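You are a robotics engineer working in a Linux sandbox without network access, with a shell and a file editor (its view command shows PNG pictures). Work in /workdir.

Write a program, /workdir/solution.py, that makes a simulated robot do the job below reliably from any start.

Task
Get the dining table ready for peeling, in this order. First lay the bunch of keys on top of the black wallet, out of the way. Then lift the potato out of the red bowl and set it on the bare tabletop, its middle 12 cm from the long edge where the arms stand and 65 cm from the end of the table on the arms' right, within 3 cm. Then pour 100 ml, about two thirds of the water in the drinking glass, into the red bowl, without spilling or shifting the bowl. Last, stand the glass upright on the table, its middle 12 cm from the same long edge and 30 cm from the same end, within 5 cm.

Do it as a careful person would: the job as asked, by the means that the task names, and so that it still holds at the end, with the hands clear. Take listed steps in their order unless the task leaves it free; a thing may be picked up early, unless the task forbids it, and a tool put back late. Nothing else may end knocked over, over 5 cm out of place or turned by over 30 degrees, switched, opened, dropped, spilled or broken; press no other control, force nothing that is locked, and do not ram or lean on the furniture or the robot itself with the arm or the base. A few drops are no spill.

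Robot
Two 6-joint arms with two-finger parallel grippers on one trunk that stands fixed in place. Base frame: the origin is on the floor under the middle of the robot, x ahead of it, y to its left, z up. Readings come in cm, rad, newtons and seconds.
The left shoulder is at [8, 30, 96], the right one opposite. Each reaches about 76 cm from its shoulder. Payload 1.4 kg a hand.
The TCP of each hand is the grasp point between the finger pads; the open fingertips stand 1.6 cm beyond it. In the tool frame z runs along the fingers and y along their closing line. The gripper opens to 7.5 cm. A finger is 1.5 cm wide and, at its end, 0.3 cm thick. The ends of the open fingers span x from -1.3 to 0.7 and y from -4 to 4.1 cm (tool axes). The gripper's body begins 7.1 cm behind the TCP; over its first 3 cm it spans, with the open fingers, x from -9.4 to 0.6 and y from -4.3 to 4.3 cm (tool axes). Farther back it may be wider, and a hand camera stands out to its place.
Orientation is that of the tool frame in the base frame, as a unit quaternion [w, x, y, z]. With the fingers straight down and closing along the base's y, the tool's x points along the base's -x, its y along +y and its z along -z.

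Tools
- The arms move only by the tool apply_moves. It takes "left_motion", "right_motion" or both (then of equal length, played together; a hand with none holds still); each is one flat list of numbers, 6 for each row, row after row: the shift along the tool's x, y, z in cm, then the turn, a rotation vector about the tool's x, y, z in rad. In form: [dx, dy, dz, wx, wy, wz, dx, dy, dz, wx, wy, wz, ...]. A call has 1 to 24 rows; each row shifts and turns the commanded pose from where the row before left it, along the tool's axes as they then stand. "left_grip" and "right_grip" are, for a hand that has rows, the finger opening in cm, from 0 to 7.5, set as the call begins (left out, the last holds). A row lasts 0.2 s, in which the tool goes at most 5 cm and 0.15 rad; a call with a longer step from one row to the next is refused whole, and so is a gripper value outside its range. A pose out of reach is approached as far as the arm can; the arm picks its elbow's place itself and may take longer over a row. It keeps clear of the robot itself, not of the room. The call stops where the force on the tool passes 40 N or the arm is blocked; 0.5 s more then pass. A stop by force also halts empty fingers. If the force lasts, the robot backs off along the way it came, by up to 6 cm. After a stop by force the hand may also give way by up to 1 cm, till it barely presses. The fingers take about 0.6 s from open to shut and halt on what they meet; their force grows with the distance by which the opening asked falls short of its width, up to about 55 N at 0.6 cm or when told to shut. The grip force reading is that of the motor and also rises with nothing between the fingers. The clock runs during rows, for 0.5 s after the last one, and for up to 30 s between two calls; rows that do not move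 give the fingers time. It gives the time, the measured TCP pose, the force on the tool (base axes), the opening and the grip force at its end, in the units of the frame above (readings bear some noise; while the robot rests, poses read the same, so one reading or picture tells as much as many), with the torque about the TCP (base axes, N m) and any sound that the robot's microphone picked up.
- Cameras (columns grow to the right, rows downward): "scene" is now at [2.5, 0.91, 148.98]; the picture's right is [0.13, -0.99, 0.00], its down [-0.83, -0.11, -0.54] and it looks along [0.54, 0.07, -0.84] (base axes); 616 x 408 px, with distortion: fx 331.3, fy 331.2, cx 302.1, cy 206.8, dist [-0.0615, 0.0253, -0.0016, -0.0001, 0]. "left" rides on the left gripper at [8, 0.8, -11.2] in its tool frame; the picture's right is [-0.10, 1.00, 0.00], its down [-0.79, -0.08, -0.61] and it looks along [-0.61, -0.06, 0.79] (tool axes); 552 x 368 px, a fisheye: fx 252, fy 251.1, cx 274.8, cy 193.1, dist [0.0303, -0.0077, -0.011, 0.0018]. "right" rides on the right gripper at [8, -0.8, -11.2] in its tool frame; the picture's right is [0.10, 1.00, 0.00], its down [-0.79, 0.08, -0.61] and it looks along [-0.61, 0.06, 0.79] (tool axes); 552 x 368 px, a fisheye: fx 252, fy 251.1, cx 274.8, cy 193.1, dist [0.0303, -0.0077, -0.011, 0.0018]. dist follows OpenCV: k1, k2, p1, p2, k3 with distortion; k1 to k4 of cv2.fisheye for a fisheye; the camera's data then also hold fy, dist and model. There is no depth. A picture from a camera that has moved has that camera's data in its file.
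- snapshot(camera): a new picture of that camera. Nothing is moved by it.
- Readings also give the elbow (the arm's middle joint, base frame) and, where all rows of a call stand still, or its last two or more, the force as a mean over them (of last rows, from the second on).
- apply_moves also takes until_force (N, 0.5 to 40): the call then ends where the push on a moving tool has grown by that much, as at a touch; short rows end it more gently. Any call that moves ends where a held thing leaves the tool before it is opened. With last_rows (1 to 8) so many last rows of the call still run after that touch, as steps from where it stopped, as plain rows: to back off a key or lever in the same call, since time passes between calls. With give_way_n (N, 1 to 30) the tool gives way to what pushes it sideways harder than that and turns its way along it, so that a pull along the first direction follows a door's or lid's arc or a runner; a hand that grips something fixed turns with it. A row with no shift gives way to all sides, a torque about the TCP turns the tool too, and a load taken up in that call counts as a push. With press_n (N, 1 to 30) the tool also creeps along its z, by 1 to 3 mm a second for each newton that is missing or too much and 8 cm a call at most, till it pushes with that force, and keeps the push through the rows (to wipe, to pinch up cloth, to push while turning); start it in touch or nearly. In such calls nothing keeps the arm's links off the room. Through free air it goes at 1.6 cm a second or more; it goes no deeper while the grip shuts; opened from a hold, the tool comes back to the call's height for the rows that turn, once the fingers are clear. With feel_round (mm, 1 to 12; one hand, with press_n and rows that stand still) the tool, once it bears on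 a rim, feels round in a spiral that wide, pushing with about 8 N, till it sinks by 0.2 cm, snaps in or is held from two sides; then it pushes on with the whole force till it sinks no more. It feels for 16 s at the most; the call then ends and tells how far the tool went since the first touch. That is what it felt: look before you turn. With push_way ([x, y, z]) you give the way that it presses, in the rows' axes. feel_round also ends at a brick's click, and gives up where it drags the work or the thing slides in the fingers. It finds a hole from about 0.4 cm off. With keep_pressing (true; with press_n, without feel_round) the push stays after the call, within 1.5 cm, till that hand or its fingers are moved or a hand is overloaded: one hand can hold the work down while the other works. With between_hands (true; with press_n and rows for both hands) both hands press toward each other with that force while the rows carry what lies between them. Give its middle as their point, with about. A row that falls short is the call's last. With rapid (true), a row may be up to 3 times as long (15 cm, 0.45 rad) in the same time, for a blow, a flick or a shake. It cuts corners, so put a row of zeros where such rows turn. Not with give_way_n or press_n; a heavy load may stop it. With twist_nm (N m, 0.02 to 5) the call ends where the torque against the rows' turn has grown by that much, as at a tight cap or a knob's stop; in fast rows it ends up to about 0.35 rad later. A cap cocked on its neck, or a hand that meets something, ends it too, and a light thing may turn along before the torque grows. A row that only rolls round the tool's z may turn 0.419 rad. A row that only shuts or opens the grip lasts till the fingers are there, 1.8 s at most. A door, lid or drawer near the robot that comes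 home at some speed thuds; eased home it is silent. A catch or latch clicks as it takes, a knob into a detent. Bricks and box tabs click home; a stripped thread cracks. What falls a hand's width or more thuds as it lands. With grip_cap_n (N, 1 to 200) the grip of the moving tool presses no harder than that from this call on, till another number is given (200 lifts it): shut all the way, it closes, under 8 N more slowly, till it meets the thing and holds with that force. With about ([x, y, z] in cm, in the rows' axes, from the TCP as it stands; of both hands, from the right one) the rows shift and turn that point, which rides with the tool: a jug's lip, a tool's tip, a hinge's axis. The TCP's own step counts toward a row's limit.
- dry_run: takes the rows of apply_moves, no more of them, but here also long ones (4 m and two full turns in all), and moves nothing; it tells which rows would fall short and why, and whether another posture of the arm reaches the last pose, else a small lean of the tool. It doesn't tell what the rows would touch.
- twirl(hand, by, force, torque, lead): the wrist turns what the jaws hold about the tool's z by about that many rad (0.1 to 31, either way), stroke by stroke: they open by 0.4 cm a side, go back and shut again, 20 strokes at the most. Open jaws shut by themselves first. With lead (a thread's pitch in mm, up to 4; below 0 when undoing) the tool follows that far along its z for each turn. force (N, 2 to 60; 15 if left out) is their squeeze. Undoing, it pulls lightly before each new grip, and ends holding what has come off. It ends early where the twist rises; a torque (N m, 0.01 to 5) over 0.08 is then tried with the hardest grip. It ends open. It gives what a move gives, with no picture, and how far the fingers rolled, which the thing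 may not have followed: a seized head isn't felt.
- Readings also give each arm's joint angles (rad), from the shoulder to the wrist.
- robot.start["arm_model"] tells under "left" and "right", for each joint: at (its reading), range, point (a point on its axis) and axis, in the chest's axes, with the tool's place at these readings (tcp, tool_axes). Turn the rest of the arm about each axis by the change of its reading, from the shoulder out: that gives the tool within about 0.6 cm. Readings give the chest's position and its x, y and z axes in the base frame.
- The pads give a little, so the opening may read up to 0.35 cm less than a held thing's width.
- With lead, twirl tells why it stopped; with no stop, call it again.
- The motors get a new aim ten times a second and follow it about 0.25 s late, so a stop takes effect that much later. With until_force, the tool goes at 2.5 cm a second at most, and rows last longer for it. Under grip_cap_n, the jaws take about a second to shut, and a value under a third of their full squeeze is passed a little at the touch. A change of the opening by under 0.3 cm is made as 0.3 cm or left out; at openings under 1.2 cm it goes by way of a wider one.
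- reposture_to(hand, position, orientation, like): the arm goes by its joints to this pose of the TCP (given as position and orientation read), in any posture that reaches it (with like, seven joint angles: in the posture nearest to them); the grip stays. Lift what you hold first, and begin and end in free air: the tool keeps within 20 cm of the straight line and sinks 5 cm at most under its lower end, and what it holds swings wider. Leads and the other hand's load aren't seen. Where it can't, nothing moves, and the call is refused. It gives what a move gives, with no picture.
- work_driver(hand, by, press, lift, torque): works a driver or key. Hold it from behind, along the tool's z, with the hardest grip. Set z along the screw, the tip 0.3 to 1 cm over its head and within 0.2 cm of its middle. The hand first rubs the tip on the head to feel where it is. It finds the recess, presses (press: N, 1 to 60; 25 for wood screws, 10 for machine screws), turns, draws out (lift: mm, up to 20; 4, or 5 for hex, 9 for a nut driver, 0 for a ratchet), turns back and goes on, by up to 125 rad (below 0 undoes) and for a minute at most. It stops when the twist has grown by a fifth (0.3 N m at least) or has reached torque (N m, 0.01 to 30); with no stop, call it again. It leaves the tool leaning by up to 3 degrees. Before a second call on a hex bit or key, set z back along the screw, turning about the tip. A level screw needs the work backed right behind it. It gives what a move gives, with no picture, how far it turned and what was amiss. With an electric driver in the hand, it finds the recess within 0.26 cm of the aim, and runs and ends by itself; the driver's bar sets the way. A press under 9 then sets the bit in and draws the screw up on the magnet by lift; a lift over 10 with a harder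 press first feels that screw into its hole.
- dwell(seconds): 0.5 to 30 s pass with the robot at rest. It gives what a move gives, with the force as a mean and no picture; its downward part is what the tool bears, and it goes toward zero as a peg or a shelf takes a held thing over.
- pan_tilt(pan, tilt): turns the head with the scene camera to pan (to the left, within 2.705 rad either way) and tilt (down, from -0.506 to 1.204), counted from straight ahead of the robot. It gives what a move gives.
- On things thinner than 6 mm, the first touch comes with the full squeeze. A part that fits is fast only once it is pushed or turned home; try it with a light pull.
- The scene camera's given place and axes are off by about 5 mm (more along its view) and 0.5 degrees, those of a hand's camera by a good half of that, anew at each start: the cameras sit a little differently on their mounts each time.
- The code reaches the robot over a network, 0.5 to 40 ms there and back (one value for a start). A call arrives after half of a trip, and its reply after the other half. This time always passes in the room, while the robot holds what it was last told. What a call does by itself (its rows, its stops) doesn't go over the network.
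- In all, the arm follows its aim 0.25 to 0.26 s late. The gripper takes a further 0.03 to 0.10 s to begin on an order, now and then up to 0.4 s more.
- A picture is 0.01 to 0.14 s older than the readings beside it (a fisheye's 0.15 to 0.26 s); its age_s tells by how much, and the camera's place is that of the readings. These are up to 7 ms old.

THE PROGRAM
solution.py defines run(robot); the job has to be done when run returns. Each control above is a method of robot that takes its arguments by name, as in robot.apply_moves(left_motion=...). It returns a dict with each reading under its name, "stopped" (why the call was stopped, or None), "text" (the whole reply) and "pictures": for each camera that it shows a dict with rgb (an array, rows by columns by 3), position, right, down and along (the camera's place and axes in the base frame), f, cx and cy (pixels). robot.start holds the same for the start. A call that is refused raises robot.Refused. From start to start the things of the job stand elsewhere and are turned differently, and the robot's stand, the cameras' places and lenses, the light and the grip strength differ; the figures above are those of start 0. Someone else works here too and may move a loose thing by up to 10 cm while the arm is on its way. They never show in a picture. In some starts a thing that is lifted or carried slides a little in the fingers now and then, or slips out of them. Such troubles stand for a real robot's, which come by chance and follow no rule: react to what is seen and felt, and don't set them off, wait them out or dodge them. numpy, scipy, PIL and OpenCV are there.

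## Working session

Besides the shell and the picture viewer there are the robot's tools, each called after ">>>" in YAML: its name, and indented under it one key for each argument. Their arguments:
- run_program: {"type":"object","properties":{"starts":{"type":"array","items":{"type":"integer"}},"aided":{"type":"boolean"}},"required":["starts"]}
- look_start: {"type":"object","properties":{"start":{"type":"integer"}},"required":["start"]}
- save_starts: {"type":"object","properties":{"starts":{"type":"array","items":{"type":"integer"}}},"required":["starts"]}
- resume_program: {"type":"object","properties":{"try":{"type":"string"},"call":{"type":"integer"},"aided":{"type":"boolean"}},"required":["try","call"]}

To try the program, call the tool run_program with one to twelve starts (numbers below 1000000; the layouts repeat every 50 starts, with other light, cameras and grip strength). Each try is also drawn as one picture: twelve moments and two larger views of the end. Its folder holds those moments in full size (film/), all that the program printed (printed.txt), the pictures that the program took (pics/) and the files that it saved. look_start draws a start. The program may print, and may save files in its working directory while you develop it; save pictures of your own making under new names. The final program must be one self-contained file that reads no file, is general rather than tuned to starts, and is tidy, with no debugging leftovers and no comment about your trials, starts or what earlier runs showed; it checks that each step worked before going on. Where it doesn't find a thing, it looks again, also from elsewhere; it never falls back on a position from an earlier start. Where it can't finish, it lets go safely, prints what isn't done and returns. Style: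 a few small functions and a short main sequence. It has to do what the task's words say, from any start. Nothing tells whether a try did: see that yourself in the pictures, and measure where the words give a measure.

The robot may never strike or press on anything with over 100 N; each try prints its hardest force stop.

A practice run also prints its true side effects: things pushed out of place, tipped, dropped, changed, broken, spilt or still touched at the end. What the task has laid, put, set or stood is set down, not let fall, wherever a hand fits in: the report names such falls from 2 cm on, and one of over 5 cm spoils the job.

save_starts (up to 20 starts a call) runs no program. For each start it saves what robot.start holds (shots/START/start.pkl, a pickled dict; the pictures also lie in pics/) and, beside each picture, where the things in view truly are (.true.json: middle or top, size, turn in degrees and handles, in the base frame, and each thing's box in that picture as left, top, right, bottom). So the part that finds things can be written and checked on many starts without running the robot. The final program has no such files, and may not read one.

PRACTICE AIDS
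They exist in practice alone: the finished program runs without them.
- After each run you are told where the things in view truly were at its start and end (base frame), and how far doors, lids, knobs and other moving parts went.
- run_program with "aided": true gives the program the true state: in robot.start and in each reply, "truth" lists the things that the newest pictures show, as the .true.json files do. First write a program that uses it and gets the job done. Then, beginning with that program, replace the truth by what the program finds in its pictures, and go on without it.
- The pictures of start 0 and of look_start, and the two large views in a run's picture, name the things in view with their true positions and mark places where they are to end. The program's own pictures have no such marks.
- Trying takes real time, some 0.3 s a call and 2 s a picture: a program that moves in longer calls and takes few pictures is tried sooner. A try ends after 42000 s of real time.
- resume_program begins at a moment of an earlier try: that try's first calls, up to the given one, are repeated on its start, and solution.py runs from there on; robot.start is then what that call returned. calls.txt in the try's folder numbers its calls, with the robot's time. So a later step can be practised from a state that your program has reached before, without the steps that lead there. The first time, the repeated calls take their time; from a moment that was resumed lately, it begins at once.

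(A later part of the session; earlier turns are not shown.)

```bash
cd /workdir; ls dev; wc -l dev/p*.py
```

```text
a1.py
a10.py
a11.py
a12.py
a13.py
a14.py
a15.py
a16.py
a17.py
a2.py
a3.py
a4.py
a5.py
a6.py
a7.py
a8.py
a9.py
b1.py
b2.py
b3.py
b4.py
b5.py
b6.py
b6c.py
b7.py
b8.py
b9.py
cam0.py
dbg.py
e1.py
e2.py
e3.py
e4.py
e5.py
e6.py
el.py
g1.py
g2.py
g3.py
g4.py
g5.py
j.py
k1.py
k10.py
k11.py
k12.py
k13.py
k2.py
k3.py
k4.py
k5.py
k6.py
k7.py
k8.py
k9.py
kin.py
ld.py
lg.py
lib0.py
man.pkl
man.py
man2.py
mk.sh
montage.py
mv.py
o0
o1
obs.pkl
off.py
off2.py
old_p1.py
p1_see.bak
p1_see.py
p2_things.bak
p2_things.py
p3_arm.bak
p3_arm.py
p4_job.bak
p4_job.py
pv.py
reg.pkl
replay.py
rows.py
sol.py
stop.py
sw.py
t1.py
t2.py
t3.py
t4.py
t5.py
t6.py
t7.py
t8.py
vw.py
w1.py
w2.py
w3.py
x1.py
x2.py
x3.py
x4.py
x5.py
x6.py
x7.py
x8.py
  211 dev/p1_see.py
  221 dev/p2_things.py
  244 dev/p3_arm.py
  580 dev/p4_job.py
   10 dev/pv.py
 1266 total
```

```bash
cd /workdir/dev; cat p4_job.py
```

```text
# ---------------------------------------------------------------- the scene

ROOM_AIM, TABLE_AIMS = (0.0, 0.3), ((0.0, 0.85), (-0.5, 0.95), (0.35, 0.95))     # the head's pan and tilt
# The things in the order of search, each with those that could be taken for it.
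DECOYS = {BOWL: set(), POTATO: set(), WALLET: set(), GLASS: {BOWL, WALLET}, KEYS: {BOWL, POTATO, GLASS}}
HAND_HULL = np.concatenate([np.linspace(a, b, 5) * [1, side, 1] for side in (1, -1) for a, b in (
    ((0.7, 4.1, 1.6), (0.7, 6.3, -6)), ((0.7, 6.3, -7), (0.7, 0, -7)), ((3, 3.5, -9), (10.2, 3.5, -12.3)),
    ((10.2, 0, -12.3), (4, 3.5, -24)))])


def hull_of(thing, margin=0.0):
    """Points on an upright cylinder round a thing, from its foot."""
    heights = np.array([[-margin], [thing.height + margin]])
    return circle(thing.radius + margin, np.arange(0, 6.3, 0.3), heights).reshape(-1, 3)


class Scene:
    """The two arms, the table, and where each thing on it was last seen."""

    def __init__(self, robot):
        self.robot, self.left, self.right = robot, Arm(robot, "left"), Arm(robot, "right")
        self.corner, self.head_lean, self.head_drop = None, np.eye(3), 0.0
        self.poses, self.fallen, self.key_grips_tried = {}, set(), []
        self.water_at_first = self.water = None

    def head_view(self, pan, tilt):
        self.robot.pan_tilt(pan=pan, tilt=tilt)
        self.robot.dwell(seconds=0.5)
        view = View(self.robot.snapshot(camera="scene")["pictures"]["scene"])
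        view.place, view.axes = view.place - self.head_drop * UP, view.axes @ self.head_lean
        return view

    def measure_table(self):
        """Find the table's corner, and with it the errors of the head camera's mount."""
        views = [self.head_view(*aim) for aim in (ROOM_AIM, *TABLE_AIMS[::-1])]
        lean = turn(np.median([turn_of(view.axes.T @ true_axes(view, 3)) for view in views], 0))
        for view in views:
            view.axes = view.axes @ lean
        corner, fit = find_table(views)
        if fit < 0.2:
            raise Failed("the table is not in sight")
        self.corner, self.head_lean, self.head_drop = corner[:2], lean, corner[2] - TOP

    def find(self, view, thing, near=None, within=20):
        """Search the part of the table that the arms reach, or round a spot. Notes the pose if the thing is there."""
        low, high = self.corner + 1, np.array([82, self.corner[1] + TABLE_LENGTH - 1])
        if near is not None:
            low, high = np.maximum(low, near[:2] - within), np.minimum(high, near[:2] + within)
        pose, score = thing.find(view, low, high, self.poses)
        if score > thing.sure[view.fisheye]:
            self.poses[thing] = pose
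        return score > thing.sure[view.fisheye]

    def lookouts(self):
        """Views of the table, each with the spot round which to search it: the head's first, then the hands'."""
        for aim in TABLE_AIMS:
            yield self.head_view(*aim), None
        for arm, out in ((self.left, 1), (self.right, -1)):
            self.wake(arm)
            for y in (10 * out, 38 * out):
                arm.fly(xyz(self.corner[0] - 2, y, TOP + 20), hand_axes(0, 1.05))
                yield self.hand_view(arm), np.array([self.corner[0] + 15, y])
            arm.park()

    def survey(self, needed):
        """Park the arms and find the things anew, looking from elsewhere for needed ones. Returns those not found."""
        self.left.park()
        self.right.park()
        if self.corner is None:
            self.measure_table()
        missing = list(DECOYS)
        for view, near in self.lookouts():
            for thing in list(missing):
                if self.find(self.without(view, DECOYS[thing] - set(missing), 2), thing, near):
                    missing.remove(thing)
            if not needed.intersection(missing):
                break
        self.left.park()
        self.right.park()
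        return needed.intersection(missing)

    def without(self, view, things, margin):
        """A copy of a view with some things masked out."""
        view = copy.deepcopy(view)
        for thing in things:
            view.hide(self.place(thing) + hull_of(thing, 0.3), margin)
        return view

    def place(self, thing):
        return xyz(*self.poses[thing][:2], TOP)

    def apart(self, thing, point):
        return norm(self.poses[thing][:2] - point[:2])

    def goal(self, from_edge, from_end):
        """A spot on the table, so far from its near edge and from its right end."""
        return xyz(*(self.corner + [from_edge, from_end]), TOP)

    def wake(self, arm):
        """Before its first use, an arm looks at the room from two poses to learn its joint offsets."""
        out = np.sign(arm.pivots[0, 1])
        for x, y, heading, pitch in ((36, 26, 0, 0.7), (38, 20, -0.44, 0.87))[len(arm.sightings):]:
            arm.swing(arm.joints_for(xyz(x, out * y, TOP + 24), hand_axes(out * heading, pitch)))
            arm.calibrate(arm.look())

    def hand_view(self, arm):
        """A picture from the hand, with what it holds masked out; it also refines the joint offsets."""
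        view = arm.look()
        if arm.load:
            view.hide(arm.load.hull(*arm.pose()), 3)
        arm.calibrate(self.without(view, self.poses, 6))
        return arm.placed(view)

    def confirms(self, view, thing, within=2.0):
        """Find a thing again in a view from the hand, and tell whether it is still about where it was."""
        before = self.poses[thing]
        return self.find(view, thing, before, 13) and self.apart(thing, before) < within

    def gap(self, arm, position, axes, ignored=()):
        """How near a pose brings the hand, or its load, to the things."""
        points, gaps = position + HAND_HULL @ axes.T, [np.inf]
        if arm.load:
            points = np.r_[points, arm.load.hull(position, axes)]
        for thing in set(self.poses) - set(ignored):
            offsets = points - self.place(thing)
            gaps.append(np.maximum(norm(offsets[:, :2]) - thing.radius, offsets[:, 2] - thing.height).min())
        return min(gaps)

    def choose(self, arm, options, ignored=()):
        """Of some (cost, position, axes), the cheapest pose that the arm reaches with room round the hand."""
        costs = [cost + 3 * max(0, 2 - self.gap(arm, *pose, ignored)) ** 2 for cost, *pose in options]
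        best, lowest = None, np.inf
        for index in np.argsort(costs):
            if costs[index] > lowest:
                break
            position, axes = options[index][1:]
            bend = min(arm.bend(position + circle(0.5, arm.bearing(position), up), axes) for up in (-2, 2.5))
            cost = costs[index] + 10 * max(0, BENT - bend) ** 2
            if bend > 0.4 and cost < lowest:
                best, lowest = (position, axes), cost
        if best is None:
            raise Failed(f"the {arm.side} arm does not reach far enough")
        return best

    def able_arm(self, point, plan):
        """The arm nearer to a point, or else the other, if it can do what a plan asks."""
        for arm in sorted((self.left, self.right), key=lambda arm: norm(point - arm.pivots[0])):
            self.wake(arm)
            with contextlib.suppress(Failed):
                plan(arm)
                return arm
            arm.park()
        raise Failed("neither arm reaches far enough")

    def close_in(self, arm, thing, plan, back, up, pitch=None):
        """Hover behind a planned pose and look, if need be from aside too. Returns the pose and the view."""
        for aside, farther in ((0, 0), (0, 0), (0.4, 3), (-0.4, 3), (0, 5)):
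            position, axes = plan(arm)
            heading = heading_of(axes) + aside
            arm.fly(position - circle(back + farther, heading, -up - farther),
                    hand_axes(heading, pitch or -np.arcsin(axes[2, 2])))
            view = self.hand_view(arm)
            if self.confirms(view, thing):
                return *plan(arm), view
        raise Failed(f"the hand's camera does not find the {thing.name}")


# ---------------------------------------------------------------- holding and setting down

def heading_of(axes):
    return np.arctan2(-axes[0, 1], axes[1, 1])


def off_line(angle):
    """The angle between two lines, within a quarter turn."""
    return (angle + np.pi / 2) % np.pi - np.pi / 2


class Load:
    """What a hand holds: its foot and axes in tool axes, its width, and a bare spot where it could be left."""

    def __init__(self, thing, foot, axes, width, refuge):
        self.thing, self.foot, self.axes, self.width, self.refuge = thing, foot, axes, width, refuge

    def hull(self, position, axes):
        return position + (self.foot + hull_of(self.thing, 0.3) @ self.axes.T) @ axes.T

    def hand_pose(self, foot, axes):
        """The hand's pose that gives the load this pose."""
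        return foot - axes @ self.axes.T @ self.foot, axes @ self.axes.T


def reach_round(arm, thing, start, position, axes, opening=OPEN):
    """Line up at a start, and move the open fingers from there round a thing."""
    arm.settle(start, axes, within=0.35, grip=opening)
    if arm.move(position, axes, speed=5) or norm(arm.pose()[0] - position) > 1.6:
        raise Failed(f"the fingers do not get round the {thing.name}")
    if norm(arm.pose()[0] - position) > 0.5:
        arm.move(position, axes)
    arm.rest(1.5)


def take(scene, arm, thing, foot, forces, refuge):
    """Shut the fingers on a thing, with one force after the other. A round thing slides to their middle."""
    for force in forces:
        arm.grip(0, 5, grip_cap_n=force)
    position, axes = arm.pose()
    centring = 1 if thing is KEYS else [1, 0, 1]
    arm.load = Load(thing, axes.T @ (foot - position) * centring, axes.T @ turn(heading_of(axes) * UP),
                    arm.read("width"), refuge)
    del scene.poses[thing]
    scene.fallen.discard(thing)
    check_hold(arm)


def holds(arm):
    """Whether the load is between the fingers. Fingers that press on nothing are still closing, and are read again."""
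    if arm.load and arm.read("gripper_force") < 2:
        arm.rest(0.5)
    return arm.load and arm.read("width") > 0.1 + 0.3 * arm.load.thing.height and arm.read("gripper_force") > 2


def check_hold(arm):
    if not holds(arm):
        raise Failed(f"the hand does not hold the {arm.load.thing.name}")


def lift(arm, height):
    """Raise the load till its foot is that high over the table."""
    position, axes = arm.pose()
    position[2] = TOP + height - (axes @ arm.load.foot)[2]
    arm.settle(arm.within_reach(position, axes), axes, within=0.7, speed=5)
    check_hold(arm)


def carry(arm, position, axes):
    stopped = arm.move(arm.within_reach(position, axes), axes, speed=8, spin=0.25)
    check_hold(arm)
    if stopped:
        raise Failed(f"carrying the {arm.load.thing.name} is stopped: {stopped}")


def ferry(scene, arm, position, axes):
    """Carry the load over to above a pose, as low as the things on the way allow."""
    here, now = arm.pose()
    way = [(here + share * (position - here), turn(share * turn_of(axes @ now.T)) @ now)
           for share in np.linspace(0, 1, 12)]
    lowest = GLASS_LOW if arm.load.thing is GLASS else 2.5
    for height in np.arange(lowest, 13, 0.5):
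        z = TOP + height - (axes @ arm.load.foot)[2]
        if z > position[2] + lowest - 0.5 and min(scene.gap(arm, xyz(*p[:2], z), a) for p, a in way) > 1.3:
            break
    if abs(z - here[2]) > 0.7:
        lift(arm, height)
    carry(arm, xyz(*position[:2], z), axes)


def landing(scene, arm, goal, slack, ignored=()):
    """The hand's pose that stands its load at a goal, or up to slack beside it."""
    leans = [0] if arm.load.thing is GLASS else [0, 0.05, 0.1]
    options = [(aside ** 2 + 15 * lean + 2 * (x * x + y * y), *arm.load.hand_pose(
        goal + slack * xyz(x, y, 0), turn((arm.bearing(goal) + aside) * UP) @ turn([0, -lean, 0])))
        for aside, lean, x, y in grid(np.arange(-0.75, 0.8, 0.15), leans, *[np.linspace(-1, 1, 5)] * 2)
        if np.hypot(x, y) <= 1]
    return scene.choose(arm, options, ignored)


def set_down(scene, arm, position, axes):
    """Lower the load onto a pose below it till it stands, ease off, open, and draw the hand back."""
    if arm.pose()[0][2] > position[2] + 0.8:
        arm.poise(position, axes)
    check_hold(arm)
    excess = arm.touch_down(position, axes, 0.7, firm=1.6 if arm.load.thing is GLASS else 0.45)
    arm.move(arm.pose()[0] + excess * UP, speed=3)
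    scene.poses[arm.load.thing] = np.r_[position + axes @ arm.load.foot, 0]
    release(arm)


def put(scene, arm, goal, slack):
    """Carry the load to a goal on the table, and set it down there or up to slack beside it."""
    ferry(scene, arm, *landing(scene, arm, goal, slack))
    if arm.load.thing is GLASS:
        check_glass(scene, arm)
    set_down(scene, arm, *landing(scene, arm, goal, slack))


def release(arm):
    """Open the fingers, and draw them away: up from a flat thing, back from a tall one."""
    here, axes = arm.pose()
    thing, arm.load = arm.load and arm.load.thing, None
    arm.grip(min(OPEN, arm.read("width") + 2.5))
    arm.move(here + (circle(-9, heading_of(axes), 2) if thing is GLASS else 3 * UP - 4 * axes[:, 2]), speed=5)
    arm.grip(OPEN, 2)


def let_go(scene, arm):
    """After trouble: leave what the hand still holds on a bare spot, and get the hand clear."""
    for slack in (3, 6):
        if holds(arm):
            with contextlib.suppress(Failed, scene.robot.Refused):
                put(scene, arm, arm.load.refuge, slack)
    if arm.load:
        scene.fallen.add(arm.load.thing)
    if arm.load or arm.pose()[0][2] < TOP + GLASS.height:
        with contextlib.suppress(Failed, scene.robot.Refused):
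            release(arm)


# ---------------------------------------------------------------- the keys

KEY_GRIPS = np.radians([20, 68, 112])        # angles from the fingers to the bunch at which it sits firm
TABLE_MIDDLE = (8, 70)                       # a spot that both arms reach


def keys_off_wallet(scene):
    return off_wallet(scene.poses[WALLET], scene.place(KEYS))


def keys_foot(scene):
    return scene.place(KEYS) + (keys_off_wallet(scene) < 0) * WALLET.height * UP


def keys_grasp(scene, arm):
    """With the fingertips by the keys' heads, or short of them where there is no room; best at an untried angle."""
    keys, yaw, options = keys_foot(scene), scene.poses[KEYS][3], []
    for aside, pitch, short in grid(np.radians(np.arange(-60, 61, 4)), np.radians([42, 38]), [0, 1, 2]):
        heading = arm.bearing(keys) + aside
        axes, skew = hand_axes(heading, pitch), abs(off_line(yaw - heading - KEY_GRIPS)).min()
        tried = sum(abs(off_line(yaw - heading - angle)) < 0.4 for angle in scene.key_grips_tried)
        tips = keys - circle(1, yaw, 0) - circle(short + np.copysign(0.25, np.cos(yaw - heading)), heading, 0)
        options.append((min(30 * skew ** 2, 4) + 0.7 * aside ** 2 - 8 * pitch + 3 * short + 1.5 * tried,
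                        tips - axes @ FINGER_TIP, axes))
    return scene.choose(arm, options, [KEYS, WALLET] if keys_off_wallet(scene) < 0 else [KEYS])


def keys_landing(scene, arm):
    return landing(scene, arm, scene.place(WALLET) + WALLET.height * UP, 2, [WALLET])


def pick_keys(scene, arm):
    """Right by the wallet the hand's low camera shows too little of the keys, and the head's view has to do."""
    if keys_off_wallet(scene) > KEYS.radius:
        position, axes, _ = scene.close_in(arm, KEYS, functools.partial(keys_grasp, scene), 5, 11)
    else:
        position, axes = keys_grasp(scene, arm)
        arm.fly(position + circle(-5, heading_of(axes), 11), axes)
    scene.key_grips_tried.append(scene.poses[KEYS][3] - heading_of(axes))
    arm.move(position + circle(-1, heading_of(axes), 4), axes)
    arm.poise(position, axes)
    arm.touch_down(position, axes, 0.9)
    take(scene, arm, KEYS, keys_foot(scene), (8, 20), scene.goal(*TABLE_MIDDLE))


def lay_keys(scene):
    """Pick up the keys, stop beside the wallet to see just where it is, and lay them on it."""
    arm = scene.able_arm(scene.place(WALLET), functools.partial(keys_grasp, scene))
    pick_keys(scene, arm)
    for aside in (-10, -7, 7):
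        position, axes = keys_landing(scene, arm)
        ferry(scene, arm, position + turn(heading_of(axes) * UP) @ [-1, aside, 0], axes)
        if scene.confirms(scene.hand_view(arm), WALLET):
            return set_down(scene, arm, *keys_landing(scene, arm))
    raise Failed("the hand's camera does not find the wallet")


def keys_are_laid(scene):
    return KEYS not in scene.fallen and keys_off_wallet(scene) < -1.3


# ---------------------------------------------------------------- the potato

POTATO_GOAL = (12, 65)
POTATO_GRIP = 2.4                            # height of the grasp over the potato's underside
BOWL_FLOOR = 0.5
HEAD_DOUBT = 1.1                             # a potato that seems this near the bowl's middle lies in the middle


def potato_grasp(scene, arm, potato, ignored, short):
    """Along the potato, and so far short of its middle."""
    along = arm.bearing(potato) + off_line(scene.poses[POTATO][3] - arm.bearing(potato))
    options = [(20 * aside ** 2 - 8 * pitch + beside ** 2,
                potato + turn(along * UP) @ [-short, short * beside, POTATO_GRIP], hand_axes(along + aside, pitch))
               for aside, pitch, beside in grid(np.linspace(-0.4, 0.4, 9), [0.77, 0.72, 0.66], [-0.5, 0, 0.5])]
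    return scene.choose(arm, options, ignored)


def move_potato(scene):
    """The head camera shows how the potato lies in the bowl, the hand's camera just where the bowl is.

    A potato that lies on the table with no room for the fingers is first drawn free by its end.
    """
    guide, floor = (BOWL, BOWL_FLOOR) if scene.apart(POTATO, scene.place(BOWL)) < 5.5 else (POTATO, 0)
    goal, seen, cramped = scene.goal(*POTATO_GOAL), scene.place(guide), False
    offset = scene.place(POTATO) - seen
    offset = offset * (1 - HEAD_DOUBT / max(norm(offset), HEAD_DOUBT)) + floor * UP

    def plan(arm):
        if scene.apart(guide, seen) > 3:
            raise Failed(f"the {guide.name} has been moved")
        return potato_grasp(scene, arm, scene.place(guide) + offset, [POTATO, guide], 2.5 * cramped)

    arm = scene.able_arm(seen, plan)
    cramped = scene.gap(arm, *plan(arm), [POTATO, guide]) < -0.7 and seen[0] > scene.corner[0] + 10
    position, axes, _ = scene.close_in(arm, guide, plan, 8, 11)
    reach_round(arm, POTATO, position - 5 * axes[:, 2], position, axes, opening=7)
    take(scene, arm, POTATO, position - POTATO_GRIP * UP, [10 if cramped else 25], goal)
    if cramped:
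        arm.move(position - circle(5, heading_of(axes), 0), speed=3)
        release(arm)
    else:
        put(scene, arm, goal, 1.4)


def potato_is_set(scene):
    return POTATO not in scene.fallen and scene.apart(POTATO, scene.goal(*POTATO_GOAL)) < 2.3


# ---------------------------------------------------------------- the glass

POUR, POUR_SHORT = 100.0, 15.0               # ml to pour, and the shortfall that calls for more
WRIST_LAG = 0.033                            # rad by which the loaded wrist ends short of its aim
LINGERING = 22.5                             # ml that still stand above the lip when the glass is taken back
POUR_STROKE = np.r_[eased(14), 1, 1, 1 - 0.6 * np.sin(np.linspace(0, np.pi / 2, 9)[1:])]
GLASS_GOAL = (12, 30)
GLASS_LOW = 1.8                              # carried this low, a glass that slips comes to stand on the table


def glass_grasp(scene, arm):
    """As low on the glass as the hand's camera allows."""
    glass, options = scene.place(GLASS), []
    for aside, pitch in grid(np.arange(-0.9, 1, 0.1), [0.47, 0.42, 0.37, 0.32]):
        axes = hand_axes(arm.bearing(glass) + aside, pitch)
        options.append((2 * aside ** 2 - 10 * pitch, glass + (1.7 - (HAND_HULL @ axes[2]).min()) * UP, axes))
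    return scene.choose(arm, options, [GLASS])


def gauge_water(scene, arm):
    """Look down on the standing glass, and note how much water it holds."""
    for back, up in ((12, 11), (10, 9), (14, 14)):
        view = scene.close_in(arm, GLASS, functools.partial(glass_grasp, scene), back, up, pitch=0.78)[2]
        level, clearness = water_level(view, scene.poses[GLASS])
        if clearness > 0.35:
            scene.water = water_held(level)
            scene.water_at_first = scene.water_at_first or scene.water
            return
    raise Failed("the water's surface does not show")


def pick_glass(scene, arm):
    position, axes, _ = scene.close_in(arm, GLASS, functools.partial(glass_grasp, scene), 9, 3)
    reach_round(arm, GLASS, position - circle(5.5, heading_of(axes), 0), position, axes)
    take(scene, arm, GLASS, scene.place(GLASS), (8, 35), scene.goal(*GLASS_GOAL))
    lift(arm, GLASS_LOW)
    check_glass(scene, arm)


def glass_has_slid(arm):
    """The glass widens toward its rim, so it pushes the fingers apart as it slides down."""
    return arm.read("width") > arm.load.width + 0.12


def check_glass(scene, arm):
    """See that the glass still sits well in the fingers, or else stand it down on the spot. Returns the view."""
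    view, (position, axes), load = scene.hand_view(arm), arm.pose(), arm.load
    check_hold(arm)
    whole = copy.copy(view)
    whole.unmask()
    slide = held_glass(whole, position + axes @ load.foot, axes @ load.axes)
    if norm(slide) > 0.5:
        load.foot = load.foot + load.axes @ slide
    if slide[2] < -1 or glass_has_slid(arm):
        spot = xyz(*(position + axes @ load.foot)[:2], TOP)
        set_down(scene, arm, *load.hand_pose(spot, turn(heading_of(axes) * UP)))
        raise Failed("the glass has slid in the fingers")
    return view


def pouring_pose(load, bowl, heading, way, tilt):
    """The hand's pose with the glass tilted one way (an angle from the heading), and its lip over the bowl."""
    tilted = turn(heading * UP) @ turn(circle(tilt, way + np.pi / 2, 0))
    height = BOWL.height + 2 + (GLASS.height - 1) * np.cos(tilt)
    lip = bowl + circle(-2 - 5 * np.cos(tilt) ** 4, heading + way, height)
    return load.hand_pose(lip - tilted @ circle(GLASS.radius, way, GLASS.height), tilted)


def pouring_path(scene, arm):
    """The hand's pose for each tilt: to the left and, where the arm reaches, ahead, so the water misses the finger."""
    bowl = scene.place(BOWL)
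    for least_bend, way, aside in grid([1.1, 0.8], [0.85, 0.95, 1.1, 1.3, 1.5], [0.3, 0.45, 0.15, 0]):
        path = functools.partial(pouring_pose, arm.load, bowl, arm.bearing(bowl) + aside, way)
        if min(arm.bend(*path(tilt)) for tilt in (1.4, 1, 0.5, 0)) > least_bend:
            return path
    raise Failed("the bowl is out of reach")


def tipping(arm, path, tilt):
    """The postures that take the glass from its present tilt to another."""
    start = np.arccos(min(1, arm.pose()[1][2] @ arm.load.axes[:, 2]))
    return arm.postures(lambda share: path(start + share * (tilt - start)))


def wait_by_bowl(scene, arm):
    """Bring the glass beside the bowl, low over the table, and make sure that the bowl is still there."""
    scene.find(scene.head_view(*TABLE_AIMS[0]), BOWL)
    for aim in TABLE_AIMS:
        bowl = scene.place(BOWL)
        facing = turn((arm.bearing(bowl) - 0.15) * UP)
        ferry(scene, arm, *arm.load.hand_pose(bowl + facing @ [-5, -15, 0], facing))
        views = scene.head_view(*aim), check_glass(scene, arm)
        if any(scene.find(view, BOWL, bowl, 13) for view in views) and scene.apart(BOWL, bowl) < 2.5:
            return
    raise Failed("the bowl is not in sight")


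def pour(scene, arm):
    """Tip the glass and take it back in one brisk stroke, since a trickle would run down its outside."""
    wait_by_bowl(scene, arm)
    path = pouring_path(scene, arm)
    lift(arm, BOWL.height + 1)
    check_glass(scene, arm)
    carry(arm, *path(0))
    run_up = tilt_to_keep(scene.water) - 0.25
    last = tilt_to_keep(scene.water_at_first - POUR - LINGERING) + WRIST_LAG
    stopped = arm.travel(tipping(arm, path, run_up), spin=0.25) or arm.settle(*path(run_up), within=0.5)
    if not (stopped or glass_has_slid(arm)):
        stroke = tipping(arm, path, last)
        arm.play([stroke(share) for share in POUR_STROKE])
    arm.travel(tipping(arm, path, 0), spin=0.3)
    check_hold(arm)


def pour_and_stand(scene):
    """Gauge the water, pour what is still due, stand the glass in its place and gauge it again."""
    arm = scene.right
    scene.wake(arm)
    gauge_water(scene, arm)
    if water_is_poured(scene) and glass_is_stood(scene):
        return
    pick_glass(scene, arm)
    if not water_is_poured(scene):
        pour(scene, arm)
    put(scene, arm, scene.goal(*GLASS_GOAL), 3)
    gauge_water(scene, arm)


def water_is_poured(scene):
    return scene.water is not None and scene.water_at_first - scene.water > POUR - POUR_SHORT


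def glass_is_stood(scene):
    return GLASS not in scene.fallen and scene.apart(GLASS, scene.goal(*GLASS_GOAL)) < 4.2


# ---------------------------------------------------------------- the job

Step = collections.namedtuple("Step", "name things do is_done")
STEPS = (Step("lay the keys on the wallet", {KEYS, WALLET}, lay_keys, keys_are_laid),
         Step("set the potato on the table", {POTATO, BOWL}, move_potato, potato_is_set),
         Step("pour the water into the bowl", {GLASS, BOWL}, pour_and_stand, water_is_poured),
         Step("stand the glass in its place", {GLASS}, pour_and_stand, glass_is_stood))


def run(robot):
    """Look at the table, work on the first step that is not done, and look again."""
    scene, to_do = Scene(robot), STEPS
    for attempts_left in range(14, -1, -1):
        try:
            lost = scene.survey(set().union(*(step.things for step in to_do)))
            if lost:
                print("Not found:", ", ".join(thing.name for thing in lost))
                break
            to_do = [step for step in STEPS if not step.is_done(scene)]
            if not (to_do and attempts_left):
                break
            to_do[0].do(scene)
        except (Failed, robot.Refused) as trouble:
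            print("Trouble:", trouble)
            let_go(scene, scene.left)
            let_go(scene, scene.right)
    print("Not done: " + "; ".join(step.name for step in to_do) if to_do else "The table is ready.")
```

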